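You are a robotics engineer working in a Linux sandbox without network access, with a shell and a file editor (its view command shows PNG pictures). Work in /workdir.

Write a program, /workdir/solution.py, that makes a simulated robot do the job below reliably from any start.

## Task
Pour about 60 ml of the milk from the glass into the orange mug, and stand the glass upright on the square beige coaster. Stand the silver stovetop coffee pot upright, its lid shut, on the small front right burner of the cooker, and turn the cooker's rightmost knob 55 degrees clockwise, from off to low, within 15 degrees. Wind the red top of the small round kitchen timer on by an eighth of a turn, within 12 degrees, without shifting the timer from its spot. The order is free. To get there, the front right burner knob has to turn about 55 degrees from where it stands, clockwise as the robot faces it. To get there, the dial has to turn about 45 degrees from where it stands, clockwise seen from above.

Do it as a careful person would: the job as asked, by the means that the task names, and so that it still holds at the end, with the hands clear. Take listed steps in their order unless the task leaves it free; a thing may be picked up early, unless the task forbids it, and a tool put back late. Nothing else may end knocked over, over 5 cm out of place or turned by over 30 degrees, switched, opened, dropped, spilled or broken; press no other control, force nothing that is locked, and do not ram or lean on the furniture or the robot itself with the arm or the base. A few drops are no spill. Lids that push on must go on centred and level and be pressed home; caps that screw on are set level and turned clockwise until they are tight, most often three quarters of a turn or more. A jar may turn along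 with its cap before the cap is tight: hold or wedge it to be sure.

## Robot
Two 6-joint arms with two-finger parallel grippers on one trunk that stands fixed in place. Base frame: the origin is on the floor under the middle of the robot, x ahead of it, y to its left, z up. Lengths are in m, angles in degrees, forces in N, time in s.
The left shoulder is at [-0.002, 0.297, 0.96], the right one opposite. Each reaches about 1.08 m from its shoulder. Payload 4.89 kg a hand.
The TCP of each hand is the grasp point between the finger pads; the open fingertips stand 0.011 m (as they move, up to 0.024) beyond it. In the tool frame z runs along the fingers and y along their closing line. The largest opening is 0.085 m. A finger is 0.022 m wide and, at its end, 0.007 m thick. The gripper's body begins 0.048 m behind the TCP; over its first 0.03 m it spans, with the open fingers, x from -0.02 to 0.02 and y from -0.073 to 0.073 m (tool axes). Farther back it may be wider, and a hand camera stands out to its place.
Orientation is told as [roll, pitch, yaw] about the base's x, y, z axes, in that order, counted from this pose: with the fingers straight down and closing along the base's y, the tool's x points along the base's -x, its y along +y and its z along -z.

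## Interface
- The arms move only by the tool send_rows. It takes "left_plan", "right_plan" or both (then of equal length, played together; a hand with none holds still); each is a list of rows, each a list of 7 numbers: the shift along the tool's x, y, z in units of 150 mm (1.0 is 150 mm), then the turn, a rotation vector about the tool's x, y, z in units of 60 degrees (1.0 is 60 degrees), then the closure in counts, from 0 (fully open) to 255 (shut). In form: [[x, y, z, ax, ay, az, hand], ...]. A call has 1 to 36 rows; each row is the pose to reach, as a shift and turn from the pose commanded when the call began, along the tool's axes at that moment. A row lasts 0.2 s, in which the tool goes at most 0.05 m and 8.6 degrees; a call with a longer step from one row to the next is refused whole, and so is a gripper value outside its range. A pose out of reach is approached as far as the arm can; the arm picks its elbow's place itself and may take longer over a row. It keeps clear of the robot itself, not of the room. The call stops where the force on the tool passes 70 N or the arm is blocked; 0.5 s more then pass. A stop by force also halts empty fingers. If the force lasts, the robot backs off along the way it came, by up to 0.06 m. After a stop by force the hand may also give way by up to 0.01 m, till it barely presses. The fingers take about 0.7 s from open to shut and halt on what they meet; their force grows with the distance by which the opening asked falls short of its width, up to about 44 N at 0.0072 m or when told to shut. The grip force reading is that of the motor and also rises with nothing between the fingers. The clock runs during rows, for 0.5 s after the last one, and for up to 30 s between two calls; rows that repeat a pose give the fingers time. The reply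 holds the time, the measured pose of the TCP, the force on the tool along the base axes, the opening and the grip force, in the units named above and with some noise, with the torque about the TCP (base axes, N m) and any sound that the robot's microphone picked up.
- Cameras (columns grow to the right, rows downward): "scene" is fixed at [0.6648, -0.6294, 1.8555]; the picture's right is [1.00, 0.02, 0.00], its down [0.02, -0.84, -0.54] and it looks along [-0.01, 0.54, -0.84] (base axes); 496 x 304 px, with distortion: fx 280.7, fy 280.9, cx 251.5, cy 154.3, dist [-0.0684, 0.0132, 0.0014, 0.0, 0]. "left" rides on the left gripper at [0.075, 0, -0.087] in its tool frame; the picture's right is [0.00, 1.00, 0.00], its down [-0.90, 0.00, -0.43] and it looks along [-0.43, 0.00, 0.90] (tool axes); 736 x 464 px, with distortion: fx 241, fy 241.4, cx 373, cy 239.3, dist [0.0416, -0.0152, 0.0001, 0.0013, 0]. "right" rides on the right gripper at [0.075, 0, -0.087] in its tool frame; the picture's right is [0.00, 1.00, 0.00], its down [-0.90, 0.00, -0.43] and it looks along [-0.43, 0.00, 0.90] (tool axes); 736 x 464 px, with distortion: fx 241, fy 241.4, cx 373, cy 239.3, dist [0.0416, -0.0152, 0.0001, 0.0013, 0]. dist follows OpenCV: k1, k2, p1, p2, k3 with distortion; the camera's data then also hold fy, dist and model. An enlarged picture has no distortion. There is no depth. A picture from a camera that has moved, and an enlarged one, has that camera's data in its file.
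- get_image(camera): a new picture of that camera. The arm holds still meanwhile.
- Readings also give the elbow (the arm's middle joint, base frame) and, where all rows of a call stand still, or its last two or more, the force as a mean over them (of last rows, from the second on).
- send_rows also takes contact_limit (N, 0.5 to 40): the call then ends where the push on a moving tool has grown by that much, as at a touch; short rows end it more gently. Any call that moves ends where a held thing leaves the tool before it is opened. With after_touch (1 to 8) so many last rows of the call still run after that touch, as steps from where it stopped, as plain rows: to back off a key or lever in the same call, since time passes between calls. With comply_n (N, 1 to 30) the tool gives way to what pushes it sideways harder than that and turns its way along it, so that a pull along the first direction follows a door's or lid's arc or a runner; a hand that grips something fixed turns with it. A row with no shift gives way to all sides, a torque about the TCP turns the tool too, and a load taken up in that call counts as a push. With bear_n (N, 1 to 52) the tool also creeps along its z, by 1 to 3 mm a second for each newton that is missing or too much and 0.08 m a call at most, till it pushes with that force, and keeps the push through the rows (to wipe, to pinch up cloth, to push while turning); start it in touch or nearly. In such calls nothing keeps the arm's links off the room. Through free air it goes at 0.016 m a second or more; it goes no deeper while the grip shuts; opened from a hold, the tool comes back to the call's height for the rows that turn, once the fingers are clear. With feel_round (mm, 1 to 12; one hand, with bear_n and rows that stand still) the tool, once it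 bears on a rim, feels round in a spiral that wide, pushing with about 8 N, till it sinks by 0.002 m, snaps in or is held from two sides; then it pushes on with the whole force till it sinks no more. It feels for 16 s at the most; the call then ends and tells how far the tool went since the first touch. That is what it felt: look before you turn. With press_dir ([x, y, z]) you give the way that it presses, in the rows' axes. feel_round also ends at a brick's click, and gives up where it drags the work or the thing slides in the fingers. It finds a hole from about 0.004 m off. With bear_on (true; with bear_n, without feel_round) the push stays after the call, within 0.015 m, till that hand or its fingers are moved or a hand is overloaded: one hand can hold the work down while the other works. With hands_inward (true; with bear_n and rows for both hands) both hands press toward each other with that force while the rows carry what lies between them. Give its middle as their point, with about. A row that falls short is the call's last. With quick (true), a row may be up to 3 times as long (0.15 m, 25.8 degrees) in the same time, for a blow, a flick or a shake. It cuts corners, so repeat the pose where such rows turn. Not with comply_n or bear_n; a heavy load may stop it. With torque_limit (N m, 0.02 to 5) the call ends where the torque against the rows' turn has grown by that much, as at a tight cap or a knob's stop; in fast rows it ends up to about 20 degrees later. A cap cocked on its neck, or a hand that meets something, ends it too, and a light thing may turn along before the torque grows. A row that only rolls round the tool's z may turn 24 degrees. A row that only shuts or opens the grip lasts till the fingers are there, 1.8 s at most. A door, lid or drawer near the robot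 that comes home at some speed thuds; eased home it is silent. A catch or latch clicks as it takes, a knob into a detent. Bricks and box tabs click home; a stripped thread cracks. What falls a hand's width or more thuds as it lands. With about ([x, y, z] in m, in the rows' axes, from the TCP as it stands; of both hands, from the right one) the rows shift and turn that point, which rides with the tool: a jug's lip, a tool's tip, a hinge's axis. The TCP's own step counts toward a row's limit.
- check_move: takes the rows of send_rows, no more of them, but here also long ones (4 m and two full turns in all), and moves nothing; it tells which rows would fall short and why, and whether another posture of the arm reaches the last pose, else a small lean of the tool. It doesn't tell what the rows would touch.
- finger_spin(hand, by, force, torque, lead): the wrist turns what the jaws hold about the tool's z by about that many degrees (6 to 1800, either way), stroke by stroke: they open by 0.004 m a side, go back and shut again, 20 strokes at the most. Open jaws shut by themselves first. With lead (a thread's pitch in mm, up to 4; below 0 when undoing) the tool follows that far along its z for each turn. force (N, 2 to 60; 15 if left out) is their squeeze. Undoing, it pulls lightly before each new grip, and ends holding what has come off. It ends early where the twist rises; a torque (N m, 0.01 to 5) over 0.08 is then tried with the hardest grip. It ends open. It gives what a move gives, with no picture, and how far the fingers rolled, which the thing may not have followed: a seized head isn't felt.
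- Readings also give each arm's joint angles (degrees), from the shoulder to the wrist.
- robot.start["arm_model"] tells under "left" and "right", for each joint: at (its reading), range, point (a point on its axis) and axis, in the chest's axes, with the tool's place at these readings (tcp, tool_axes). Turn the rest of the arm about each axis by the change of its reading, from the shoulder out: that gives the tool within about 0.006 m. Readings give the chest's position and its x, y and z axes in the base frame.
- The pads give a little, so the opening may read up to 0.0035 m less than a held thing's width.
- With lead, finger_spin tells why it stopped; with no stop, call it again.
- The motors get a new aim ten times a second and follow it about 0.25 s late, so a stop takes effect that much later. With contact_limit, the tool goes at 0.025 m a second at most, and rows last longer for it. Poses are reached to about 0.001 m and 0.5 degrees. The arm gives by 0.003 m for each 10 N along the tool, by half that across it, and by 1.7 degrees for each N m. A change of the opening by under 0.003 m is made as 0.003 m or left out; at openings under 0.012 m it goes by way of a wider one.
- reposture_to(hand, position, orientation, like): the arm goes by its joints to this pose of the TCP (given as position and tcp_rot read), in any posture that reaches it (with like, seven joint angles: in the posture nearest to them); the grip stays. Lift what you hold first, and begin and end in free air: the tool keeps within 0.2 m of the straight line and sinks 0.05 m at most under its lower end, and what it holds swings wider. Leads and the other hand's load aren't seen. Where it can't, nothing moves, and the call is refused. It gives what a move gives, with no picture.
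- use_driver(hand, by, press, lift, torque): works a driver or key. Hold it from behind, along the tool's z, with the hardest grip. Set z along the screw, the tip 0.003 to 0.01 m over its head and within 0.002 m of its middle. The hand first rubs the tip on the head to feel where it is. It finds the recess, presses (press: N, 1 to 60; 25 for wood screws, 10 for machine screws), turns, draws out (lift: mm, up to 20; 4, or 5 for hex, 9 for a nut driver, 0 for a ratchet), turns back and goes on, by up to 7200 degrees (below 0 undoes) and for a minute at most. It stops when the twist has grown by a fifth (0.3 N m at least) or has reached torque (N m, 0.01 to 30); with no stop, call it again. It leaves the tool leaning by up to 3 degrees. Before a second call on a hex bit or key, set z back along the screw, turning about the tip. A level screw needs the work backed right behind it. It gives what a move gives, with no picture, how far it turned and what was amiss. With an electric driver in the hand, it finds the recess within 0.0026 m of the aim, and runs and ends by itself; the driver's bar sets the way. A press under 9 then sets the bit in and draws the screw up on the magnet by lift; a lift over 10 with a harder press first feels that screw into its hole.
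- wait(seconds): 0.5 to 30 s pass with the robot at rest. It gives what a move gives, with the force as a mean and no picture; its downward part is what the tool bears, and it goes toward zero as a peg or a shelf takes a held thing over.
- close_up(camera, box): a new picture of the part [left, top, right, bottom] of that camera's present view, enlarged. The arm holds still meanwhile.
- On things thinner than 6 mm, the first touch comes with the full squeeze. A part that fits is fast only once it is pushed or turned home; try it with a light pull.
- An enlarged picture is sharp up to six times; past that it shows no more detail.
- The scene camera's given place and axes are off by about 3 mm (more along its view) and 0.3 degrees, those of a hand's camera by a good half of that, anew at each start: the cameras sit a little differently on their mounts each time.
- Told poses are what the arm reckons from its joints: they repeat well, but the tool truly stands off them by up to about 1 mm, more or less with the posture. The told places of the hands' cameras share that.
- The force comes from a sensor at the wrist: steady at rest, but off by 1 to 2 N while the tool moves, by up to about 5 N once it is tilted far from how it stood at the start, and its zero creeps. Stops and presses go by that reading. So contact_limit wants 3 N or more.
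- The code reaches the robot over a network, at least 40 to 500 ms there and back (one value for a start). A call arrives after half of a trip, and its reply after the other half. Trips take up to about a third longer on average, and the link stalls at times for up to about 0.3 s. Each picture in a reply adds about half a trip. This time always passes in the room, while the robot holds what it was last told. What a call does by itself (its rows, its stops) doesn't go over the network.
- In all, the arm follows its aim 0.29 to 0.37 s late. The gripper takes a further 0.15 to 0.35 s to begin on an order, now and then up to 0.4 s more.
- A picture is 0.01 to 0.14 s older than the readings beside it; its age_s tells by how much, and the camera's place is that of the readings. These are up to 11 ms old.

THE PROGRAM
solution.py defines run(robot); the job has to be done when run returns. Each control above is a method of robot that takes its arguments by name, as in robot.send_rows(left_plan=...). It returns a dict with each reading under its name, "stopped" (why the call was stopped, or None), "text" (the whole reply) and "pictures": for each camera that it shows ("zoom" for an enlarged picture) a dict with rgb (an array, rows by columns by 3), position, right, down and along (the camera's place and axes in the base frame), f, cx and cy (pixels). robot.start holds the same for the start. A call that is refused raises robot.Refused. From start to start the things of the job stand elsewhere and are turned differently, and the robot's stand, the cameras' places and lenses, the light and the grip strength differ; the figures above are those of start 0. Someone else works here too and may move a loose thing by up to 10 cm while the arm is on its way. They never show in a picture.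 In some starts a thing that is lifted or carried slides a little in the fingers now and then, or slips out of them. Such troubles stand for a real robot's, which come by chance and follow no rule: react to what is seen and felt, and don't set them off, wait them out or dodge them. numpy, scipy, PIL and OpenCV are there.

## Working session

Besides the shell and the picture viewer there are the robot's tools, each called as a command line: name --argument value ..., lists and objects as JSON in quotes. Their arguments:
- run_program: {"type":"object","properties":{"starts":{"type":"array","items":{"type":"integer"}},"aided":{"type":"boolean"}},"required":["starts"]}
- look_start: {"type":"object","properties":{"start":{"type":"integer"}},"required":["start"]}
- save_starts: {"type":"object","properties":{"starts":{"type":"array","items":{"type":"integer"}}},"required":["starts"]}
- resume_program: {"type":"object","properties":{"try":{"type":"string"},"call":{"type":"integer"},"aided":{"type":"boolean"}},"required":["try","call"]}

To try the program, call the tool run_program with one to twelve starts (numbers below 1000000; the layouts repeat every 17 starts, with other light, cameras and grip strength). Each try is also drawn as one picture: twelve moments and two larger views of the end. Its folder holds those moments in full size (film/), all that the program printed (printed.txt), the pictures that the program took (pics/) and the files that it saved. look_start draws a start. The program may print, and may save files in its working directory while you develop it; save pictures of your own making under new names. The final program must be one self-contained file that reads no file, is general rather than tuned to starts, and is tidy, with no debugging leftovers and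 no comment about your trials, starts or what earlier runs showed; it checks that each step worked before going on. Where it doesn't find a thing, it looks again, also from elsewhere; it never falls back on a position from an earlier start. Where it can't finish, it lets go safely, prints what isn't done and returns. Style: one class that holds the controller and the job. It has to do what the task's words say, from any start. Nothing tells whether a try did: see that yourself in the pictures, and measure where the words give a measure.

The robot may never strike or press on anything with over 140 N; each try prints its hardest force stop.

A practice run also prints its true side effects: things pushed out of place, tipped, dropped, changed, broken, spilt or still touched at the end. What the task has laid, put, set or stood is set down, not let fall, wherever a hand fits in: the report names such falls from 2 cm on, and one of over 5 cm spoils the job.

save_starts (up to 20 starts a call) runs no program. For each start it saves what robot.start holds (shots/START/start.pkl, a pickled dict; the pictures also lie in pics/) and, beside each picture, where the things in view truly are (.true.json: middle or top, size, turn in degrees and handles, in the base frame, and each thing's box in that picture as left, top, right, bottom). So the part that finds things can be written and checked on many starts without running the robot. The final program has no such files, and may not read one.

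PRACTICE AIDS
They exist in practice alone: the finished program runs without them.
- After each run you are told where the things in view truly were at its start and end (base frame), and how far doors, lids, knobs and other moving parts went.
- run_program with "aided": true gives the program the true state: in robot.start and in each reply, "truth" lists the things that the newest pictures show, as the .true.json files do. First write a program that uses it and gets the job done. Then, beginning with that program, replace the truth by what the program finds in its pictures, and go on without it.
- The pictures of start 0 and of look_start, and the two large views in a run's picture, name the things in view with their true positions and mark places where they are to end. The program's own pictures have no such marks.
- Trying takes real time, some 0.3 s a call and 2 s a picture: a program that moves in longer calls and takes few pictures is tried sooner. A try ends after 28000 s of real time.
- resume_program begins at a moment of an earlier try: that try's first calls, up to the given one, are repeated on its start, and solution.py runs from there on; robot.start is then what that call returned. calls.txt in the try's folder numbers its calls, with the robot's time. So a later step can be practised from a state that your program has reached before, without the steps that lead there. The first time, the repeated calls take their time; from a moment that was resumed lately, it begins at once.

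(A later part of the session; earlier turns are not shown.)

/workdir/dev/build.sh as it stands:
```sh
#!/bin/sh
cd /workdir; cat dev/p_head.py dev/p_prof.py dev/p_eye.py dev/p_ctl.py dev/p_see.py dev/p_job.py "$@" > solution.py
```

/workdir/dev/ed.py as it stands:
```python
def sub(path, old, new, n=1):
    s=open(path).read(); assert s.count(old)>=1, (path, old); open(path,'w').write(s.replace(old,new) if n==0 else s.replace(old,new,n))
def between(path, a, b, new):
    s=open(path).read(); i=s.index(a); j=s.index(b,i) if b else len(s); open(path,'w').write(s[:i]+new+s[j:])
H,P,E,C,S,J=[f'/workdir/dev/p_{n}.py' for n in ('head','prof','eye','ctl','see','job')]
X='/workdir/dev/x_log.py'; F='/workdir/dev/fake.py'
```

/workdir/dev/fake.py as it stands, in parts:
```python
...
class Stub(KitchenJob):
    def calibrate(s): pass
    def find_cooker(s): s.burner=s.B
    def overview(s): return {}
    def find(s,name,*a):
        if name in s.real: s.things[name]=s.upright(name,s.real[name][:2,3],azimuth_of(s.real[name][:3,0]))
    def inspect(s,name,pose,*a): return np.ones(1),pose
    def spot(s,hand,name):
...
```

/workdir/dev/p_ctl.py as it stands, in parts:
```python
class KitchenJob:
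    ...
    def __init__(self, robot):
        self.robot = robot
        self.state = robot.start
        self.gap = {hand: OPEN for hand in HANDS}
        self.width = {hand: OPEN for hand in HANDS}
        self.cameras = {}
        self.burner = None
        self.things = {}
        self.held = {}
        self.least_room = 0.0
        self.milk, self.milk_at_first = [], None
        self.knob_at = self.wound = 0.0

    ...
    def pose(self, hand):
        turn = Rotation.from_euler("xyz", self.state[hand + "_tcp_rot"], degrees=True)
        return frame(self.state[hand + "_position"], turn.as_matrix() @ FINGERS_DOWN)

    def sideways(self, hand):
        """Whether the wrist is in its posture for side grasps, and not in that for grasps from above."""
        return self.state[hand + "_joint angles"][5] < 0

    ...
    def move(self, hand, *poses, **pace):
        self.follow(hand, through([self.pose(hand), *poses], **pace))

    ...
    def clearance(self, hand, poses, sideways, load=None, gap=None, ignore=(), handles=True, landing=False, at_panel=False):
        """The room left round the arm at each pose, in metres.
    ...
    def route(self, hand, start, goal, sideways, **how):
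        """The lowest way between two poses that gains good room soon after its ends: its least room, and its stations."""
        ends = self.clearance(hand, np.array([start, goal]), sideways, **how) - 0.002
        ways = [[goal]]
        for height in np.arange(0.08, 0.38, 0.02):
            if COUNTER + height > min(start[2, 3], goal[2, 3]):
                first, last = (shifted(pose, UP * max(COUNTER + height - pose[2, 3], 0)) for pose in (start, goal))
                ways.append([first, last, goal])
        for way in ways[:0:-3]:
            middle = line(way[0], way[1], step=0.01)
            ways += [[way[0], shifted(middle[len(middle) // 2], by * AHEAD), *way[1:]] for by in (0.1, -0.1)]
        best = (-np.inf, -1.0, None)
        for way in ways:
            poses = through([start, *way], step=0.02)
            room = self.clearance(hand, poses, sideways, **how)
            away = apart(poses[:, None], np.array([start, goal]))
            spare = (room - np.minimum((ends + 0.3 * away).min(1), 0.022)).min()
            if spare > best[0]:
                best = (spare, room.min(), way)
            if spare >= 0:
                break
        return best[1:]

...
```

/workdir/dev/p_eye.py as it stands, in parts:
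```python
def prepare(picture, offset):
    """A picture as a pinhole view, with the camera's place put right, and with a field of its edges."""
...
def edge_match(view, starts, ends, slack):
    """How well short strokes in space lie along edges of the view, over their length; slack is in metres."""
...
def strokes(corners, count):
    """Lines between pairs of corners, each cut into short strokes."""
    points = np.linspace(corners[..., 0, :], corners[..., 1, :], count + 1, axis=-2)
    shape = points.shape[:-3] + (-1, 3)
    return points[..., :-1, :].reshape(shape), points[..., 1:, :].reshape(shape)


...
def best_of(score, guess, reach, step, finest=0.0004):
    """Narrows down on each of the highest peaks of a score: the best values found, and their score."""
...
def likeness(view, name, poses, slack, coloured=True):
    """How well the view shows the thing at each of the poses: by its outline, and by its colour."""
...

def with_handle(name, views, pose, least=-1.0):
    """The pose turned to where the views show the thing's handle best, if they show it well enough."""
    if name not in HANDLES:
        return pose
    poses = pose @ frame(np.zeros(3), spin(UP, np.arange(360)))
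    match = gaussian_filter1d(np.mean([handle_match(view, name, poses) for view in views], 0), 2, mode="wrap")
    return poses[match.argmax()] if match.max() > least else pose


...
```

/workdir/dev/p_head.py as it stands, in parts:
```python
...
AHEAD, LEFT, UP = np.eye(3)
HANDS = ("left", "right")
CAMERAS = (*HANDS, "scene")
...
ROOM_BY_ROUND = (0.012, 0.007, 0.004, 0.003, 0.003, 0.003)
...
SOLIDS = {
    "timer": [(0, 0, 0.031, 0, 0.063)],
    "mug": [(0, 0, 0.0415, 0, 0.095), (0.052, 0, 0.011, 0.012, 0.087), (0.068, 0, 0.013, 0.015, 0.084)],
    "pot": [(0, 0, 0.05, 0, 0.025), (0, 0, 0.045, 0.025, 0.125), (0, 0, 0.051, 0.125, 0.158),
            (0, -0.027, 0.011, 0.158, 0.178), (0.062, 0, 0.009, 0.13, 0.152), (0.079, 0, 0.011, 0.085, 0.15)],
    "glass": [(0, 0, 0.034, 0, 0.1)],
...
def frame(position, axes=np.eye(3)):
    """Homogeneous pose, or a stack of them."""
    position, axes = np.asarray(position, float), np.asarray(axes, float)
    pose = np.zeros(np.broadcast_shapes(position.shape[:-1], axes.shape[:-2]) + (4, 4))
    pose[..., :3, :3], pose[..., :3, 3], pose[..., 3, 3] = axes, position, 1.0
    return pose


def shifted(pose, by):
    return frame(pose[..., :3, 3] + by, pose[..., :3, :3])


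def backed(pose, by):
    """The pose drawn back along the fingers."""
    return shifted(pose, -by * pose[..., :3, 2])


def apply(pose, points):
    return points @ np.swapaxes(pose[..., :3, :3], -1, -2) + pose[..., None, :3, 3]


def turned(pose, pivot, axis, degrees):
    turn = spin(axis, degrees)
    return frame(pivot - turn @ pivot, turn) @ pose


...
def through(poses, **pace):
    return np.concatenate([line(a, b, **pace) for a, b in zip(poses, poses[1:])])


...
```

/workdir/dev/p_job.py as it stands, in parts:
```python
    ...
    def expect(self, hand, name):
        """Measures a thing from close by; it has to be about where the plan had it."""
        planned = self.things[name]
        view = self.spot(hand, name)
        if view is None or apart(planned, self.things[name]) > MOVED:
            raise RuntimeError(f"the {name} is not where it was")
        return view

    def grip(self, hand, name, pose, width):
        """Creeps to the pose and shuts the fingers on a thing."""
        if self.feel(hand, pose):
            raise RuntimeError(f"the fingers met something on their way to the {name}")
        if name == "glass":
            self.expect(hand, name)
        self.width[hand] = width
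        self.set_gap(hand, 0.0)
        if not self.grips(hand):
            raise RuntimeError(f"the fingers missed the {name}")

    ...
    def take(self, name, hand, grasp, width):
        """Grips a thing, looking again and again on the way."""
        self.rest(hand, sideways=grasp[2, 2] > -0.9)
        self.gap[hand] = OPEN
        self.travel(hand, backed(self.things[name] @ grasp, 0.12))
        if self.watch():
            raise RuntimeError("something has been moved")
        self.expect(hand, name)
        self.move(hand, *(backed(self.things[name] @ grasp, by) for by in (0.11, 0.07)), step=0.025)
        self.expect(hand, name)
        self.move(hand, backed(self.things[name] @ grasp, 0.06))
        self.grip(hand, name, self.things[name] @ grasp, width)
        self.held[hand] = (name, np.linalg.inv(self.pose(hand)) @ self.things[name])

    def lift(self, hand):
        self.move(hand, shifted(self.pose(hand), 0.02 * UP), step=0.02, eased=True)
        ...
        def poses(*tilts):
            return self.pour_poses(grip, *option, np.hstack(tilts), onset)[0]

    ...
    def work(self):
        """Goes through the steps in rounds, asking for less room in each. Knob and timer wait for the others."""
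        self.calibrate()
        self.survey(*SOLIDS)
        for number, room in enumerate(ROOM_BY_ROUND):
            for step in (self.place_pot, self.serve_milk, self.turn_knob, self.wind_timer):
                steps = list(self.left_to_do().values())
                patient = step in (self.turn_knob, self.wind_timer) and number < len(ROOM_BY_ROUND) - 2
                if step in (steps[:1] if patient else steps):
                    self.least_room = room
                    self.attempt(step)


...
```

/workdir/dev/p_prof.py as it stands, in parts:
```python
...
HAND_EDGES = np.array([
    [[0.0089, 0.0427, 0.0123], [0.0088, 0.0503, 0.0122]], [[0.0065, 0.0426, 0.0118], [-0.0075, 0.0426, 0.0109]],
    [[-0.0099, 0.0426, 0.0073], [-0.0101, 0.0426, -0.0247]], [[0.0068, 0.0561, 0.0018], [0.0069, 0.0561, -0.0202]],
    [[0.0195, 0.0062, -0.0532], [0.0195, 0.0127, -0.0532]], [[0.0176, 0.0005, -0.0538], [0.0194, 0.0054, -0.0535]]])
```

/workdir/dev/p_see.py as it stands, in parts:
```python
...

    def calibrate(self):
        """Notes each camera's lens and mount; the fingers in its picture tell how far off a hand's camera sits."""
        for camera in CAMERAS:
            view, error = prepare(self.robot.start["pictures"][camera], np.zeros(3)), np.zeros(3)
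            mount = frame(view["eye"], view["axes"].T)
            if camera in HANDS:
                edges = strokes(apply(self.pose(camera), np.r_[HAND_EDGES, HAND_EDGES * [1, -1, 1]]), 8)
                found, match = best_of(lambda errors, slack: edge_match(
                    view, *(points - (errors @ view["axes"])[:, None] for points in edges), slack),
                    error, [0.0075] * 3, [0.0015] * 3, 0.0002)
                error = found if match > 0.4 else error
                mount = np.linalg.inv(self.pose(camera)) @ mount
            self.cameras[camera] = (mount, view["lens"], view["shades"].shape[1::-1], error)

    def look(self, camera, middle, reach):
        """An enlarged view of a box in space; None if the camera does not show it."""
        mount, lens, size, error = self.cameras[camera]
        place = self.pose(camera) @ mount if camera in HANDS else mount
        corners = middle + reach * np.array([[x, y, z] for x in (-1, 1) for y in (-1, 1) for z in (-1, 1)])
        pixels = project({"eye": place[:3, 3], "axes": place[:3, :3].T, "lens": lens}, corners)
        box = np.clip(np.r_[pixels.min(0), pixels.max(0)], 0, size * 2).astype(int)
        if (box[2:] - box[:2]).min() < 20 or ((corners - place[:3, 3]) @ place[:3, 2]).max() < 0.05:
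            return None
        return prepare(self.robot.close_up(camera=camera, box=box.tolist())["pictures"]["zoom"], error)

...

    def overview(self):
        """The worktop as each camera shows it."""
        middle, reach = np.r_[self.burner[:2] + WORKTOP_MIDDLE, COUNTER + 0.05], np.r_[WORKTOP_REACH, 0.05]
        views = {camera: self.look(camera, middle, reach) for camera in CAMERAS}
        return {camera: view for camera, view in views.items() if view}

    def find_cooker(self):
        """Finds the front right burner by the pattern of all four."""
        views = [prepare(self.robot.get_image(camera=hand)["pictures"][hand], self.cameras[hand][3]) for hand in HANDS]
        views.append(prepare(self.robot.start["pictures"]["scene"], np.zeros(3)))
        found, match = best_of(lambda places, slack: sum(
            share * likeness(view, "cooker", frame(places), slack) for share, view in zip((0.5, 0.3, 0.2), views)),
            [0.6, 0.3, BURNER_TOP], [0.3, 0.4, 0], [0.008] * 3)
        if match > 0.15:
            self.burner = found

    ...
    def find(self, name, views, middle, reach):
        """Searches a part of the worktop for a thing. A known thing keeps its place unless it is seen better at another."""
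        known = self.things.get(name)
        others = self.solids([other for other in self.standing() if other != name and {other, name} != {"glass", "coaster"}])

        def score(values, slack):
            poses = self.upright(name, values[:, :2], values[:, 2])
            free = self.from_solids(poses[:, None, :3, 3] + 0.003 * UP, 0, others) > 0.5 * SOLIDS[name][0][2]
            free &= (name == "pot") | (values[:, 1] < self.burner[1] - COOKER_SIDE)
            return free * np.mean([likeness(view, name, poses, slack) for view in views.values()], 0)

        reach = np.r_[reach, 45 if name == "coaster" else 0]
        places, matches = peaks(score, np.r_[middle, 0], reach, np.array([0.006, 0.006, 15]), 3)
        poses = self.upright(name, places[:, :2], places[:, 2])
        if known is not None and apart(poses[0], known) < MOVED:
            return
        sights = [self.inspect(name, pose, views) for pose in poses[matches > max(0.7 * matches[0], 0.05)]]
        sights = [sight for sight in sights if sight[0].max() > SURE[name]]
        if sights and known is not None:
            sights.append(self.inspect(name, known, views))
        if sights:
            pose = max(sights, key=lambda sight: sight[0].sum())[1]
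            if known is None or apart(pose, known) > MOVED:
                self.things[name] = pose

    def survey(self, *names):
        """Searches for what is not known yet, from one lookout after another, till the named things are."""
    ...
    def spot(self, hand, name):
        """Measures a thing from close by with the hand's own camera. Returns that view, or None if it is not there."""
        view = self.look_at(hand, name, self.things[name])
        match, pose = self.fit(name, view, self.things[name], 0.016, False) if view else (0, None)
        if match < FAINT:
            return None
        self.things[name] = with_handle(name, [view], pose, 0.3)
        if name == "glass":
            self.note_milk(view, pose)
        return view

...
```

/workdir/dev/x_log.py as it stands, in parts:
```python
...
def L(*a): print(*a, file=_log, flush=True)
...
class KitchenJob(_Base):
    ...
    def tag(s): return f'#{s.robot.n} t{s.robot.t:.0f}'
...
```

```bash
cd /workdir; cat > /tmp/e2.py <<'EOF'
exec(open('/workdir/dev/ed.py').read())
sub(C,'''        self.cameras = {}
''','''        self.cameras = {}
        self.camera_error = {camera: np.zeros(3) for camera in CAMERAS}
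''')
between(S,'    def calibrate(','    def look(','''    def calibrate(self):
        """Notes each camera's lens and mount; the fingers in its picture tell how far off a hand's camera sits."""
        for camera in CAMERAS:
            view = prepare(self.robot.start["pictures"][camera], np.zeros(3))
            mount = frame(view["eye"], view["axes"].T)
            if camera in HANDS:
                edges = strokes(apply(self.pose(camera), np.r_[HAND_EDGES, HAND_EDGES * [1, -1, 1]]), 8)
                error, match = best_of(lambda errors, slack: edge_match(
                    view, *(points - (errors @ view["axes"])[:, None] for points in edges), slack),
                    np.zeros(3), [0.0075] * 3, [0.0015] * 3, 0.0002)
                self.camera_error[camera] = error * (match > 0.4)
                mount = np.linalg.inv(self.pose(camera)) @ mount
            self.cameras[camera] = (mount, view["lens"], view["shades"].shape[1::-1])

    def align_scene(self):
        """Tells how far off the fixed camera sits, by the things that the hands' cameras have seen from nearer by."""
        for view in self.overview(["scene"]).values():
            error, match = best_of(lambda errors, slack: sum(
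                likeness(view, name, shifted(pose, -errors @ view["axes"]), slack) for name, pose in self.things.items()),
                np.zeros(3), [0.024] * 3, [0.003, 0.003, 0.008])
            self.camera_error["scene"] += error * (match > 1)

''')
sub(S,'mount, lens, size, error = self.cameras[camera]','mount, lens, size = self.cameras[camera]')
sub(S,'["pictures"]["zoom"], error)','["pictures"]["zoom"], self.camera_error[camera])')
sub(S,'self.cameras[hand][3])','self.camera_error[hand])')
sub(S,'def overview(self):','def overview(self, cameras=CAMERAS):')
sub(S,'views = {camera: self.look(camera, middle, reach) for camera in CAMERAS}','views = {camera: self.look(camera, middle, reach) for camera in cameras}')
sub(S,'self.things[name] = with_handle(name, [view], pose, 0.3)','self.things[name] = pose')
sub(E,'def with_handle(name, views, pose, least=-1.0):','def with_handle(name, views, pose):')
sub(E,"handle best, if they show it well enough.","handle best.")
sub(E,'return poses[match.argmax()] if match.max() > least else pose','return poses[match.argmax()]')
sub(J,'''        self.survey(*SOLIDS)
''','''        self.survey(*SOLIDS)
        self.align_scene()
''')
sub(C,'''            ways += [[way[0], shifted(middle[len(middle) // 2], by * AHEAD), *way[1:]] for by in (0.1, -0.1)]
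''','''            middle = middle[len(middle) // 2]
            detours = shifted(middle, 0.1 * AHEAD), shifted(middle, -0.1 * AHEAD), turned(middle, middle[:3, 3], UP, 180)
            ways += [[way[0], detour, *way[1:]] for detour in detours]
''')
between(J,'''        self.expect(hand, name)
        self.move(hand, *(backed(''','''        self.grip(hand, name, self.things[name] @ grasp, width)''','''        for near in (0.07, 0.06):
            self.expect(hand, name)
            way = through([self.pose(hand), *(backed(self.things[name] @ grasp, by) for by in (near, 0))], step=0.01)
            if self.clearance(hand, way, self.sideways(hand), ignore=[name], handles=False).min() < 0:
                raise RuntimeError(f"the way to the {name} is not clear")
            self.move(hand, backed(self.things[name] @ grasp, near), step=0.025)
''')
sub(J,'''        self.held[hand] = (name, np.linalg.inv(self.pose(hand)) @ self.things[name])
''','''        self.held[hand] = (name, np.linalg.inv(self.pose(hand)) @ self.things[name])
        self.least_room = min(ROOM_BY_ROUND)
''')
sub(F,"def overview(s): return {}","def overview(s,*a): return {}")
sub(X,"    def inspect(s,","""    def align_scene(s):
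        super().align_scene(); L(s.tag(), 'errors', {k: np.round(v * 1000, 1) for k, v in s.camera_error.items()})
    def inspect(s,""")
EOF
python3 /tmp/e2.py && dev/build.sh dev/x_log.py && sed -n '/def take/,/def lift/p' dev/p_job.py && python3 dev/fake.py
```

```text
    def take(self, name, hand, grasp, width):
        """Grips a thing, looking again and again on the way."""
        self.rest(hand, sideways=grasp[2, 2] > -0.9)
        self.gap[hand] = OPEN
        self.travel(hand, backed(self.things[name] @ grasp, 0.12))
        if self.watch():
            raise RuntimeError("something has been moved")
        for near in (0.07, 0.06):
            self.expect(hand, name)
            way = through([self.pose(hand), *(backed(self.things[name] @ grasp, by) for by in (near, 0))], step=0.01)
            if self.clearance(hand, way, self.sideways(hand), ignore=[name], handles=False).min() < 0:
                raise RuntimeError(f"the way to the {name} is not clear")
            self.move(hand, backed(self.things[name] @ grasp, near), step=0.025)
        self.grip(hand, name, self.things[name] @ grasp, width)
        self.held[hand] = (name, np.linalg.inv(self.pose(hand)) @ self.things[name])
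        self.least_room = min(ROOM_BY_ROUND)

    def lift(self, hand):
0 [] sim 154 cpu 2 way:23 take_pot:l27 set_down_pot:l42 pot:l81.0/ take_glass:r14 set_down_glass:r21 pour:r33 gamma:-80 lift 13 glass:r63.5/ turn_knob:l29 wind_timer:r34 [] []
1 [] sim 145 cpu 1 way:19 take_pot:l16 set_down_pot:l42 pot:l81.0/ take_glass:r14 set_down_glass:r25 pour:r38 gamma:60 lift 12 glass:r63.5/ turn_knob:l34 wind_timer:r46 [] []
2 [] sim 151 cpu 1 way:21 take_pot:l42 set_down_pot:l37 pot:l81.0/ take_glass:r14 set_down_glass:r25 pour:r37 gamma:-70 lift 13 glass:r63.5/ turn_knob:l29 wind_timer:r46 [] []
3 [] sim 151 cpu 2 take_pot:l31 turn_pot:l49 swing:54 pot:l16.0/l81.0/ way:19 set_down_pot:l42 take_glass:r14 set_down_glass:r19 pour:r37 gamma:50 lift 13 glass:r63.5/ turn_knob:l29 wind_timer:r46 [] []
4 [] sim 138 cpu 2 take_pot:l41 set_down_pot:l42 pot:l81.0/ way:20 take_glass:r14 set_down_glass:r21 pour:r20 gamma:-50 lift 13 glass:r63.5/ turn_knob:l29 wind_timer:r41 [] []
5 [] sim 153 cpu 2 way:17 take_pot:l17 set_down_pot:l41 pot:l81.0/ take_glass:r14 set_down_glass:r21 pour:r38 gamma:-60 lift 12 glass:r63.5/ turn_knob:l22 wind_timer:r46 [] []
6 [] sim 146 cpu 1 way:22 take_pot:l38 set_down_pot:l42 pot:l81.0/ take_glass:r14 set_down_glass:r21 pour:r38 gamma:70 lift 12 glass:r63.5/ turn_knob:l29 wind_timer:r46 [] []
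7 [] sim 145 cpu 1 way:25 take_pot:l40 set_down_pot:l42 pot:l81.0/ take_glass:r14 set_down_glass:r21 pour:r38 gamma:60 lift 12 glass:r63.5/ turn_knob:l29 wind_timer:r30 [] []
8 [] sim 148 cpu 1 way:25 take_pot:r19 set_down_pot:r42 pot:r81.0/ take_glass:r14 set_down_glass:r21 pour:r37 gamma:60 lift 12 glass:r63.5/ turn_knob:l29 wind_timer:r46 [] []
9 [] sim 154 cpu 1 take_pot:l39 turn_pot:l39 swing:-112 pot:l16.0/l81.0/ way:24 set_down_pot:l42 take_glass:r22 set_down_glass:r50 pour:r26 gamma:80 lift 24 glass:r65.5/ turn_knob:l29 wind_timer:r46 [] []
10 [] sim 144 cpu 1 way:23 take_pot:l16 set_down_pot:l41 pot:l81.0/ take_glass:r14 set_down_glass:r21 pour:r38 gamma:50 lift 12 glass:r63.5/ turn_knob:l43 wind_timer:r46 [] []
11 [] sim 146 cpu 1 way:22 take_pot:l37 set_down_pot:l42 pot:l81.0/ take_glass:r14 set_down_glass:r21 pour:r37 gamma:70 lift 13 glass:r63.5/ turn_knob:l29 wind_timer:l46 [] []
12 [] sim 146 cpu 1 way:25 take_pot:l19 set_down_pot:l42 pot:l81.0/ take_glass:r14 set_down_glass:r21 pour:r37 gamma:60 lift 13 glass:r63.5/ turn_knob:l29 wind_timer:r46 [] []
13 [] sim 151 cpu 1 way:20 take_pot:l38 set_down_pot:l42 pot:l81.0/ take_glass:r12 set_down_glass:r21 pour:r38 gamma:-80 lift 12 glass:r63.5/ turn_knob:l26 wind_timer:r46 [] []
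14 [] sim 144 cpu 1 way:25 take_pot:l40 set_down_pot:l38 pot:l81.0/ take_glass:r14 set_down_glass:r25 pour:r37 gamma:60 lift 13 glass:r63.5/ turn_knob:l29 wind_timer:r46 [] []
15 [] sim 154 cpu 1 way:13 take_pot:l13 set_down_pot:l42 pot:l81.0/ take_glass:r14 set_down_glass:r21 pour:r36 gamma:-60 lift 12 glass:r63.5/ turn_knob:l29 wind_timer:r46 [] []
16 [] sim 167 cpu 1 way:23 take_pot:l39 turn_pot:l30 swing:-124 pot:l16.0/l81.0/ set_down_pot:l42 take_glass:r14 set_down_glass:r21 pour:r37 gamma:60 lift 13 glass:r63.5/ turn_knob:l29 wind_timer:r33 [] []
```

run_program --starts '[45,49,51,46,36,37,38,39,40,41]' --aided true

```text
start 45: the program ran to its end; ended at 176 s after 152 calls; force stops 0; side effects: none; picture: runs/012_start45/film.png
truly, at the start (base frame, m): milk glass middle [0.742, -0.479, 0.96], turned -91.0 degrees; mug middle [0.936, -0.18, 0.958], turned 173.0 degrees; coaster middle [0.677, -0.318, 0.913], turned -23.0 degrees; stovetop coffee pot middle [0.866, 0.034, 0.985], turned 13.0 degrees; front right burner top [0.645, 0.28, 0.928], turned -90.0 degrees; front right burner knob middle [1.005, 0.16, 1.05], turned to 0.0 degrees (shut 0.0, open 165.0); dial middle [0.623, -0.006, 0.958], turned to 0.0 degrees (shut 0.0, open 355.0); kitchen timer middle [0.623, -0.006, 0.927], turned -60.0 degrees
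truly, at the end (base frame, m): milk glass middle [0.675, -0.319, 0.967], turned -75.0 degrees; mug middle [0.936, -0.177, 0.958], turned 172.0 degrees; coaster middle [0.677, -0.318, 0.913], turned -23.0 degrees; stovetop coffee pot middle [0.663, 0.282, 1.003], turned 20.0 degrees; front right burner top [0.645, 0.28, 0.928], turned -90.0 degrees; front right burner knob middle [1.005, 0.16, 1.05], turned to 55.5 degrees (shut 0.0, open 165.0); dial middle [0.623, -0.006, 0.958], turned to 45.6 degrees (shut 0.0, open 355.0); kitchen timer middle [0.623, -0.006, 0.927], turned -60.0 degrees; stovetop coffee pot lid middle [0.645, 0.274, 1.083], turned to -0.0 degrees (shut 0.0, open 105.0)
truly, parts that move: front right burner knob turns from 0 (shut) to 165 (open) degrees: 0 at the start, 0 to 55.5 on the way, 55.5 at the end; dial turns from 0 (shut) to 355 (open) degrees: 0 at the start, 0 to 46.6 on the way, 45.6 at the end; stovetop coffee pot lid turns from 0 (shut) to 105 (open) degrees: -0 at the start, -0 to -0 on the way, -0 at the end; back right burner knob turns from 0 (shut) to 165 (open) degrees: 0 at the start, 0 to 0 on the way, 0 at the end; pan cabinet drawer slides from 0 (shut) to 404 (open) mm: 0 at the start, 0 to 0 on the way, 0 at the end; oven knob turns from 0 (shut) to 240 (open) degrees: 0 at the start, 0 to 0 on the way, 0 at the end; nutmeg shaker flap turns from 0 (shut) to 130 (open) degrees: -0 at the start, -0 to -0 on the way, -0 at the end; cloves shaker flap turns from 0 (shut) to 130 (open) degrees: -0 at the start, -0 to -0 on the way, -0 at the end
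pour az 5 gamma 90 lift 9 onset 55.5 end 72.2 milk 116.6 -> [] N [2.86 2.87 2.32 2.33]
poured 64.3 of 117 knob 54 wound 46 t 176
The job is done.

start 49: the program ran to its end; ended at 184 s after 142 calls; force stops 0; side effects: none; picture: runs/012_start49/film.png
truly, at the start (base frame, m): milk glass middle [0.928, -0.212, 0.96], turned 147.0 degrees; mug middle [0.79, 0.012, 0.958], turned -68.0 degrees; coaster middle [0.635, -0.288, 0.913], turned 68.0 degrees; stovetop coffee pot middle [0.628, 0.059, 0.985], turned 90.0 degrees; front right burner top [0.595, 0.33, 0.928], turned -90.0 degrees; front right burner knob middle [0.955, 0.21, 1.05], turned to 0.0 degrees (shut 0.0, open 165.0); dial middle [0.533, -0.063, 0.958], turned to 0.0 degrees (shut 0.0, open 355.0); kitchen timer middle [0.533, -0.063, 0.927], turned 88.0 degrees; stovetop coffee pot lid middle [0.63, 0.04, 1.065], turned to -0.0 degrees (shut 0.0, open 105.0)
truly, at the end (base frame, m): milk glass middle [0.635, -0.289, 0.967], turned 146.0 degrees; mug middle [0.79, 0.012, 0.958], turned -68.0 degrees; coaster middle [0.635, -0.288, 0.913], turned 68.0 degrees; stovetop coffee pot middle [0.598, 0.349, 1.003], turned 92.0 degrees; front right burner top [0.595, 0.33, 0.928], turned -90.0 degrees; front right burner knob middle [0.955, 0.21, 1.05], turned to 55.9 degrees (shut 0.0, open 165.0); dial middle [0.532, -0.063, 0.958], turned to 45.9 degrees (shut 0.0, open 355.0); kitchen timer middle [0.532, -0.063, 0.927], turned 87.0 degrees; stovetop coffee pot lid middle [0.601, 0.33, 1.083], turned to -0.0 degrees (shut 0.0, open 105.0)
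truly, parts that move: front right burner knob turns from 0 (shut) to 165 (open) degrees: 0 at the start, 0 to 55.9 on the way, 55.9 at the end; dial turns from 0 (shut) to 355 (open) degrees: 0 at the start, 0 to 47 on the way, 45.9 at the end; stovetop coffee pot lid turns from 0 (shut) to 105 (open) degrees: -0 at the start, -0 to -0 on the way, -0 at the end; back right burner knob turns from 0 (shut) to 165 (open) degrees: 0 at the start, 0 to 0 on the way, 0 at the end; pan cabinet drawer slides from 0 (shut) to 404 (open) mm: 0 at the start, 0 to 0 on the way, 0 at the end; oven knob turns from 0 (shut) to 240 (open) degrees: 0 at the start, 0 to 0 on the way, 0 at the end; cloves shaker flap turns from 0 (shut) to 130 (open) degrees: -0 at the start, -0 to -0 on the way, -0 at the end
pour az 22 gamma 60 lift 12 onset 53.7 end 70.4 milk 124.0 -> [63.9] N [5.44 5.41 4.63 4.61]
poured 62.3 of 124 knob 55 wound 47 t 183
The job is done.

start 51: the program ran to its end; ended at 193 s after 148 calls; force stops 0; side effects: none; picture: runs/012_start51/film.png
truly, at the start (base frame, m): milk glass middle [0.96, -0.265, 0.96], turned 173.0 degrees; mug middle [0.956, -0.074, 0.958], turned -154.0 degrees; coaster middle [0.732, -0.392, 0.913], turned 144.0 degrees; stovetop coffee pot middle [0.757, 0.025, 0.985], turned 54.0 degrees; front right burner top [0.645, 0.28, 0.928], turned -90.0 degrees; front right burner knob middle [1.005, 0.16, 1.05], turned to 0.0 degrees (shut 0.0, open 165.0); dial middle [0.691, -0.279, 0.958], turned to 0.0 degrees (shut 0.0, open 355.0); kitchen timer middle [0.691, -0.279, 0.927], turned -5.0 degrees
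truly, at the end (base frame, m): milk glass middle [0.73, -0.39, 0.967], turned 173.0 degrees; mug middle [0.956, -0.074, 0.958], turned -154.0 degrees; coaster middle [0.732, -0.392, 0.913], turned 144.0 degrees; stovetop coffee pot middle [0.662, 0.292, 1.003], turned 33.0 degrees; front right burner top [0.645, 0.28, 0.928], turned -90.0 degrees; front right burner knob middle [1.005, 0.16, 1.05], turned to 56.0 degrees (shut 0.0, open 165.0); dial middle [0.69, -0.279, 0.958], turned to 45.7 degrees (shut 0.0, open 355.0); kitchen timer middle [0.69, -0.279, 0.927], turned -6.0 degrees; stovetop coffee pot lid middle [0.647, 0.28, 1.083], turned to -0.0 degrees (shut 0.0, open 105.0)
truly, parts that move: front right burner knob turns from 0 (shut) to 165 (open) degrees: 0 at the start, 0 to 56 on the way, 56 at the end; dial turns from 0 (shut) to 355 (open) degrees: 0 at the start, 0 to 46.7 on the way, 45.7 at the end; stovetop coffee pot lid turns from 0 (shut) to 105 (open) degrees: -0 at the start, -0 to -0 on the way, -0 at the end; pan cabinet drawer slides from 0 (shut) to 404 (open) mm: 0 at the start, 0 to 0 on the way, 0 at the end; back right burner knob turns from 0 (shut) to 165 (open) degrees: 0 at the start, 0 to 0 on the way, 0 at the end; oven knob turns from 0 (shut) to 240 (open) degrees: 0 at the start, 0 to 0 on the way, 0 at the end; cloves shaker flap turns from 0 (shut) to 130 (open) degrees: -0 at the start, -0 to -0 on the way, -0 at the end; nutmeg shaker flap turns from 0 (shut) to 130 (open) degrees: -0 at the start, -0 to -0 on the way, -0 at the end
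pour az 21 gamma -80 lift 24 onset 48.8 end 66.2 milk 142.2 -> [79.3] N [4.62 4.63 3.63 3.61]
poured 62.9 of 142 knob 55 wound 46 t 193
The job is done.

start 46: the program ran to its end; ended at 249 s after 141 calls; force stops 0; side effects: none; picture: runs/012_start46/film.png
truly, at the start (base frame, m): milk glass middle [0.586, -0.434, 0.96], turned 97.0 degrees; mug middle [0.903, -0.144, 0.958], turned 26.0 degrees; coaster middle [0.712, -0.213, 0.913], turned 97.0 degrees; stovetop coffee pot middle [0.705, 0.043, 0.985], turned 67.0 degrees; front right burner top [0.595, 0.33, 0.928], turned -90.0 degrees; front right burner knob middle [0.955, 0.21, 1.05], turned to 0.0 degrees (shut 0.0, open 165.0); dial middle [0.519, -0.099, 0.958], turned to 0.0 degrees (shut 0.0, open 355.0); kitchen timer middle [0.519, -0.099, 0.927], turned 148.0 degrees; stovetop coffee pot lid middle [0.698, 0.024, 1.065], turned to -0.0 degrees (shut 0.0, open 105.0)
truly, at the end (base frame, m): milk glass middle [0.71, -0.214, 0.967], turned 117.0 degrees; mug middle [0.903, -0.144, 0.958], turned 26.0 degrees; coaster middle [0.712, -0.213, 0.913], turned 97.0 degrees; stovetop coffee pot middle [0.604, 0.343, 1.003], turned 66.0 degrees; front right burner top [0.595, 0.33, 0.928], turned -90.0 degrees; front right burner knob middle [0.955, 0.21, 1.05], turned to 49.6 degrees (shut 0.0, open 165.0); dial middle [0.519, -0.099, 0.958], turned to 45.7 degrees (shut 0.0, open 355.0); kitchen timer middle [0.519, -0.099, 0.927], turned 147.0 degrees; stovetop coffee pot lid middle [0.597, 0.325, 1.083], turned to -0.0 degrees (shut 0.0, open 105.0)
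truly, parts that move: front right burner knob turns from 0 (shut) to 165 (open) degrees: 0 at the start, 0 to 55.3 on the way, 49.6 at the end; dial turns from 0 (shut) to 355 (open) degrees: 0 at the start, 0 to 47 on the way, 45.7 at the end; stovetop coffee pot lid turns from 0 (shut) to 105 (open) degrees: -0 at the start, -0 to -0 on the way, -0 at the end; back right burner knob turns from 0 (shut) to 165 (open) degrees: 0 at the start, 0 to 0 on the way, 0 at the end; pan cabinet drawer slides from 0 (shut) to 404 (open) mm: 0 at the start, 0 to 0 on the way, 0 at the end; oven knob turns from 0 (shut) to 240 (open) degrees: 0 at the start, 0 to 0 on the way, 0 at the end; cloves shaker flap turns from 0 (shut) to 130 (open) degrees: -0 at the start, -0 to -0 on the way, -0 at the end; nutmeg shaker flap turns from 0 (shut) to 130 (open) degrees: -0 at the start, -0 to -0 on the way, -0 at the end
pour az 18 gamma 60 lift 15 onset 46.7 end 64.7 milk 149.0 -> [87.9] N [2.46 2.47 1.77 1.75]
poured 61.1 of 149 knob 48 wound 46 t 247
The job is done.

start 36: the program ran to its end; ended at 193 s after 131 calls; force stops 0; side effects: none; picture: runs/012_start36/film.png
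truly, at the start (base frame, m): milk glass middle [0.869, -0.367, 0.96], turned 94.0 degrees; mug middle [0.716, -0.225, 0.958], turned -119.0 degrees; coaster middle [0.515, -0.363, 0.913], turned 155.0 degrees; stovetop coffee pot middle [0.589, 0.018, 0.985], turned 12.0 degrees; front right burner top [0.595, 0.28, 0.928], turned -90.0 degrees; front right burner knob middle [0.955, 0.16, 1.05], turned to 0.0 degrees (shut 0.0, open 165.0); dial middle [0.535, -0.135, 0.958], turned to 0.0 degrees (shut 0.0, open 355.0); kitchen timer middle [0.535, -0.135, 0.927], turned -35.0 degrees; stovetop coffee pot lid middle [0.57, 0.012, 1.065], turned to -0.0 degrees (shut 0.0, open 105.0)
truly, at the end (base frame, m): milk glass middle [0.517, -0.363, 0.967], turned 69.0 degrees; mug middle [0.716, -0.225, 0.958], turned -119.0 degrees; coaster middle [0.515, -0.363, 0.913], turned 155.0 degrees; stovetop coffee pot middle [0.614, 0.288, 1.003], turned 14.0 degrees; front right burner top [0.595, 0.28, 0.928], turned -90.0 degrees; front right burner knob middle [0.955, 0.16, 1.05], turned to 55.4 degrees (shut 0.0, open 165.0); dial middle [0.535, -0.135, 0.958], turned to 45.7 degrees (shut 0.0, open 355.0); kitchen timer middle [0.535, -0.135, 0.927], turned -35.0 degrees; stovetop coffee pot lid middle [0.596, 0.281, 1.083], turned to -0.0 degrees (shut 0.0, open 105.0)
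truly, parts that move: front right burner knob turns from 0 (shut) to 165 (open) degrees: 0 at the start, 0 to 55.4 on the way, 55.4 at the end; dial turns from 0 (shut) to 355 (open) degrees: 0 at the start, 0 to 46.7 on the way, 45.7 at the end; stovetop coffee pot lid turns from 0 (shut) to 105 (open) degrees: -0 at the start, -0 to -0 on the way, -0 at the end; pan cabinet drawer slides from 0 (shut) to 404 (open) mm: 0 at the start, 0 to 0 on the way, 0 at the end; back right burner knob turns from 0 (shut) to 165 (open) degrees: 0 at the start, 0 to 0 on the way, 0 at the end; oven knob turns from 0 (shut) to 240 (open) degrees: 0 at the start, 0 to 0 on the way, 0 at the end; pepper shaker flap turns from 0 (shut) to 130 (open) degrees: -0 at the start, -0 to -0 on the way, -0 at the end
pour az 38 gamma 50 lift 18 onset 54.8 end 71.5 milk 119.5 -> [] N [3.98 3.95 3.22 3.25]
poured 64.6 of 119 knob 54 wound 47 t 192
The job is done.

start 37: the program ran to its end; ended at 218 s after 182 calls; force stops 0; side effects: none; picture: runs/012_start37/film.png
truly, at the start (base frame, m): milk glass middle [0.624, -0.113, 0.96], turned 28.0 degrees; mug middle [0.792, -0.163, 0.958], turned -17.0 degrees; coaster middle [0.448, -0.411, 0.913], turned 17.0 degrees; stovetop coffee pot middle [0.568, 0.049, 0.985], turned -149.0 degrees; front right burner top [0.545, 0.33, 0.928], turned -90.0 degrees; front right burner knob middle [0.905, 0.21, 1.05], turned to 0.0 degrees (shut 0.0, open 165.0); dial middle [0.471, -0.215, 0.958], turned to 0.0 degrees (shut 0.0, open 355.0); kitchen timer middle [0.471, -0.215, 0.927], turned -29.0 degrees; stovetop coffee pot lid middle [0.583, 0.06, 1.065], turned to -0.0 degrees (shut 0.0, open 105.0)
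truly, at the end (base frame, m): milk glass middle [0.445, -0.41, 0.967], turned 9.0 degrees; mug middle [0.792, -0.163, 0.958], turned -17.0 degrees; coaster middle [0.448, -0.411, 0.913], turned 17.0 degrees; stovetop coffee pot middle [0.562, 0.32, 1.003], turned -33.0 degrees; front right burner top [0.545, 0.33, 0.928], turned -90.0 degrees; front right burner knob middle [0.905, 0.21, 1.05], turned to 55.9 degrees (shut 0.0, open 165.0); dial middle [0.472, -0.216, 0.958], turned to 45.9 degrees (shut 0.0, open 355.0); kitchen timer middle [0.472, -0.216, 0.927], turned -29.0 degrees; stovetop coffee pot lid middle [0.545, 0.329, 1.083], turned to -0.0 degrees (shut 0.0, open 105.0)
truly, parts that move: front right burner knob turns from 0 (shut) to 165 (open) degrees: 0 at the start, 0 to 55.9 on the way, 55.9 at the end; dial turns from 0 (shut) to 355 (open) degrees: 0 at the start, 0 to 46.9 on the way, 45.9 at the end; stovetop coffee pot lid turns from 0 (shut) to 105 (open) degrees: -0 at the start, -0 to -0 on the way, -0 at the end; pan cabinet drawer slides from 0 (shut) to 404 (open) mm: 0 at the start, 0 to 0 on the way, 0 at the end; back right burner knob turns from 0 (shut) to 165 (open) degrees: 0 at the start, 0 to 0 on the way, 0 at the end; oven knob turns from 0 (shut) to 240 (open) degrees: 0 at the start, 0 to 0 on the way, 0 at the end; nutmeg shaker flap turns from 0 (shut) to 130 (open) degrees: -0 at the start, -0 to -0 on the way, -0 at the end
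pour az 10 gamma 70 lift 9 onset 57.4 end 74.5 milk 107.7 -> [45.2] N [2.58 2.61 2.08 2.09]
poured 61.7 of 108 knob 55 wound 46 t 218
The job is done.

start 38: the program ran to its end; ended at 185 s after 136 calls; force stops 0; side effects: none; picture: runs/012_start38/film.png
truly, at the start (base frame, m): milk glass middle [0.934, -0.18, 0.96], turned -62.0 degrees; mug middle [0.649, -0.204, 0.958], turned -111.0 degrees; coaster middle [0.701, -0.445, 0.913], turned 77.0 degrees; stovetop coffee pot middle [0.67, 0.09, 0.985], turned 7.0 degrees; front right burner top [0.645, 0.33, 0.928], turned -90.0 degrees; front right burner knob middle [1.005, 0.21, 1.05], turned to 0.0 degrees (shut 0.0, open 165.0); dial middle [0.545, -0.075, 0.958], turned to 0.0 degrees (shut 0.0, open 355.0); kitchen timer middle [0.545, -0.075, 0.927], turned -96.0 degrees; stovetop coffee pot lid middle [0.651, 0.086, 1.065], turned to -0.0 degrees (shut 0.0, open 105.0); salt shaker middle [0.795, -0.4, 0.944], turned 90.0 degrees
truly, at the end (base frame, m): milk glass middle [0.701, -0.442, 0.967], turned -93.0 degrees; mug middle [0.649, -0.204, 0.958], turned -111.0 degrees; coaster middle [0.701, -0.445, 0.913], turned 77.0 degrees; stovetop coffee pot middle [0.664, 0.334, 1.003], turned 15.0 degrees; front right burner top [0.645, 0.33, 0.928], turned -90.0 degrees; front right burner knob middle [1.005, 0.21, 1.05], turned to 56.4 degrees (shut 0.0, open 165.0); dial middle [0.545, -0.075, 0.958], turned to 45.8 degrees (shut 0.0, open 355.0); kitchen timer middle [0.545, -0.075, 0.927], turned -96.0 degrees; stovetop coffee pot lid middle [0.645, 0.328, 1.083], turned to -0.0 degrees (shut 0.0, open 105.0)
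truly, parts that move: front right burner knob turns from 0 (shut) to 165 (open) degrees: 0 at the start, 0 to 56.4 on the way, 56.4 at the end; dial turns from 0 (shut) to 355 (open) degrees: 0 at the start, 0 to 46.7 on the way, 45.8 at the end; stovetop coffee pot lid turns from 0 (shut) to 105 (open) degrees: -0 at the start, -0 to -0 on the way, -0 at the end; pan cabinet drawer slides from 0 (shut) to 404 (open) mm: 0 at the start, 0 to 0 on the way, 0 at the end; back right burner knob turns from 0 (shut) to 165 (open) degrees: 0 at the start, 0 to 0 on the way, 0 at the end; oven knob turns from 0 (shut) to 240 (open) degrees: 0 at the start, 0 to 0 on the way, 0 at the end; cloves shaker flap turns from 0 (shut) to 130 (open) degrees: -0 at the start, -0 to -0 on the way, -0 at the end
pour az 2 gamma -40 lift 10 onset 55.5 end 72.2 milk 116.6 -> [51.2] N [5.72 5.72 5.38 5.39]
poured 65.4 of 117 knob 56 wound 46 t 184
The job is done.

start 39: the program ran to its end; ended at 256 s after 141 calls; force stops 0; side effects: none; picture: runs/012_start39/film.png
truly, at the start (base frame, m): milk glass middle [0.682, -0.489, 0.96], turned 83.0 degrees; mug middle [0.852, -0.066, 0.958], turned -114.0 degrees; coaster middle [0.892, -0.374, 0.913], turned 13.0 degrees; stovetop coffee pot middle [0.665, -0.054, 0.985], turned -134.0 degrees; front right burner top [0.595, 0.23, 0.928], turned -90.0 degrees; front right burner knob middle [0.955, 0.11, 1.05], turned to 0.0 degrees (shut 0.0, open 165.0); dial middle [0.514, -0.138, 0.958], turned to 0.0 degrees (shut 0.0, open 355.0); kitchen timer middle [0.514, -0.138, 0.927], turned 102.0 degrees; stovetop coffee pot lid middle [0.677, -0.039, 1.065], turned to -0.0 degrees (shut 0.0, open 105.0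)
truly, at the end (base frame, m): milk glass middle [0.885, -0.379, 0.967], turned 92.0 degrees; mug middle [0.852, -0.066, 0.958], turned -114.0 degrees; coaster middle [0.892, -0.374, 0.913], turned 13.0 degrees; stovetop coffee pot middle [0.595, 0.213, 1.003], turned -87.0 degrees; front right burner top [0.595, 0.23, 0.928], turned -90.0 degrees; front right burner knob middle [0.955, 0.11, 1.05], turned to 55.6 degrees (shut 0.0, open 165.0); dial middle [0.514, -0.141, 0.958], turned to 44.5 degrees (shut 0.0, open 355.0); kitchen timer middle [0.514, -0.141, 0.927], turned 102.0 degrees; stovetop coffee pot lid middle [0.593, 0.232, 1.083], turned to -0.0 degrees (shut 0.0, open 105.0)
truly, parts that move: front right burner knob turns from 0 (shut) to 165 (open) degrees: 0 at the start, 0 to 55.6 on the way, 55.6 at the end; dial turns from 0 (shut) to 355 (open) degrees: 0 at the start, 0 to 46.7 on the way, 44.5 at the end; stovetop coffee pot lid turns from 0 (shut) to 105 (open) degrees: -0 at the start, -0 to -0 on the way, -0 at the end; oven knob turns from 0 (shut) to 240 (open) degrees: 0 at the start, 0 to 0 on the way, 0 at the end; back right burner knob turns from 0 (shut) to 165 (open) degrees: 0 at the start, 0 to 0 on the way, 0 at the end; pan cabinet drawer slides from 0 (shut) to 404 (open) mm: 0 at the start, 0 to 0 on the way, 0 at the end; nutmeg shaker flap turns from 0 (shut) to 130 (open) degrees: -0 at the start, -0 to -0 on the way, -0 at the end
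pour az 15 gamma -60 lift 14 onset 50.0 end 67.1 milk 138.0 -> [77.] N [4.22 4.23 3.54 3.55]
poured 61.1 of 138 knob 55 wound 45 t 255
The job is done.

start 40: the program ran to its end; ended at 243 s after 167 calls; force stops 0; side effects: none; picture: runs/012_start40/film.png
truly, at the start (base frame, m): milk glass middle [0.903, -0.41, 0.96], turned -80.0 degrees; mug middle [0.951, -0.041, 0.958], turned 33.0 degrees; coaster middle [0.663, -0.445, 0.913], turned 139.0 degrees; stovetop coffee pot middle [0.643, -0.007, 0.985], turned -50.0 degrees; front right burner top [0.645, 0.28, 0.928], turned -90.0 degrees; front right burner knob middle [1.005, 0.16, 1.05], turned to 0.0 degrees (shut 0.0, open 165.0); dial middle [0.6, -0.172, 0.958], turned to 0.0 degrees (shut 0.0, open 355.0); kitchen timer middle [0.6, -0.172, 0.927], turned -1.0 degrees; stovetop coffee pot lid middle [0.63, 0.007, 1.065], turned to -0.0 degrees (shut 0.0, open 105.0)
truly, at the end (base frame, m): milk glass middle [0.663, -0.444, 0.967], turned -76.0 degrees; mug middle [0.951, -0.041, 0.958], turned 33.0 degrees; coaster middle [0.663, -0.445, 0.913], turned 139.0 degrees; stovetop coffee pot middle [0.662, 0.276, 1.003], turned -27.0 degrees; front right burner top [0.645, 0.28, 0.928], turned -90.0 degrees; front right burner knob middle [1.005, 0.16, 1.05], turned to 55.7 degrees (shut 0.0, open 165.0); dial middle [0.599, -0.172, 0.958], turned to 45.5 degrees (shut 0.0, open 355.0); kitchen timer middle [0.599, -0.172, 0.927], turned -1.0 degrees; stovetop coffee pot lid middle [0.644, 0.283, 1.083], turned to -0.0 degrees (shut 0.0, open 105.0)
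truly, parts that move: front right burner knob turns from 0 (shut) to 165 (open) degrees: 0 at the start, 0 to 55.7 on the way, 55.7 at the end; dial turns from 0 (shut) to 355 (open) degrees: 0 at the start, 0 to 46.6 on the way, 45.5 at the end; stovetop coffee pot lid turns from 0 (shut) to 105 (open) degrees: -0 at the start, -0 to -0 on the way, -0 at the end; pan cabinet drawer slides from 0 (shut) to 404 (open) mm: 0 at the start, 0 to 0 on the way, 0 at the end; back right burner knob turns from 0 (shut) to 165 (open) degrees: 0 at the start, 0 to 0 on the way, 0 at the end; oven knob turns from 0 (shut) to 240 (open) degrees: 0 at the start, 0 to 0 on the way, 0 at the end; pepper shaker flap turns from 0 (shut) to 130 (open) degrees: -0 at the start, -0 to -0 on the way, -0 at the end; dill shaker flap turns from 0 (shut) to 130 (open) degrees: -0 at the start, -0 to -0 on the way, -0 at the end
pour az 33 gamma 70 lift 10 onset 55.3 end 72.0 milk 117.4 -> [54.9] N [4.05 4.07 3.44 3.43]
poured 62.5 of 117 knob 55 wound 45 t 242
The job is done.

start 41: the program ran to its end; ended at 391 s after 380 calls; force stops 0; side effects: none; picture: runs/012_start41/film.png
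truly, at the start (base frame, m): milk glass middle [0.812, -0.161, 0.96], turned -160.0 degrees; mug middle [0.842, 0.014, 0.958], turned 163.0 degrees; coaster middle [0.609, -0.267, 0.913], turned 180.0 degrees; stovetop coffee pot middle [0.677, 0.071, 0.985], turned 1.0 degrees; front right burner top [0.645, 0.33, 0.928], turned -90.0 degrees; front right burner knob middle [1.005, 0.21, 1.05], turned to 0.0 degrees (shut 0.0, open 165.0); dial middle [0.581, -0.129, 0.958], turned to 0.0 degrees (shut 0.0, open 355.0); kitchen timer middle [0.581, -0.129, 0.927], turned 101.0 degrees; stovetop coffee pot lid middle [0.658, 0.069, 1.065], turned to -0.0 degrees (shut 0.0, open 105.0)
truly, at the end (base frame, m): milk glass middle [0.609, -0.267, 0.967], turned -166.0 degrees; mug middle [0.842, 0.014, 0.958], turned 163.0 degrees; coaster middle [0.609, -0.267, 0.913], turned 180.0 degrees; stovetop coffee pot middle [0.663, 0.336, 1.003], turned 16.0 degrees; front right burner top [0.645, 0.33, 0.928], turned -90.0 degrees; front right burner knob middle [1.005, 0.21, 1.05], turned to 56.1 degrees (shut 0.0, open 165.0); dial middle [0.58, -0.129, 0.958], turned to 38.1 degrees (shut 0.0, open 355.0); kitchen timer middle [0.58, -0.129, 0.927], turned 100.0 degrees; stovetop coffee pot lid middle [0.645, 0.329, 1.083], turned to -0.0 degrees (shut 0.0, open 105.0)
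truly, parts that move: front right burner knob turns from 0 (shut) to 165 (open) degrees: 0 at the start, 0 to 56.1 on the way, 56.1 at the end; dial turns from 0 (shut) to 355 (open) degrees: 0 at the start, 0 to 46.8 on the way, 38.1 at the end; stovetop coffee pot lid turns from 0 (shut) to 105 (open) degrees: -0 at the start, -0 to -0 on the way, -0 at the end; pan cabinet drawer slides from 0 (shut) to 404 (open) mm: 0 at the start, 0 to 0 on the way, 0 at the end; back right burner knob turns from 0 (shut) to 165 (open) degrees: 0 at the start, 0 to 0 on the way, 0 at the end; oven knob turns from 0 (shut) to 240 (open) degrees: 0 at the start, 0 to 0 on the way, 0 at the end
Trouble: the glass is not where it was.
Trouble: the glass is not where it was.
Trouble: the glass is not where it was.
Trouble: the glass is not where it was.
Trouble: the glass is not where it was.
pour az 28 gamma 60 lift 15 onset 47.0 end 64.9 milk 148.1 -> [47.4] N [4.32 4.31 3.51 3.51]
poured 57.9 of 148 knob 56 wound 46 t 390
The job is done.
```

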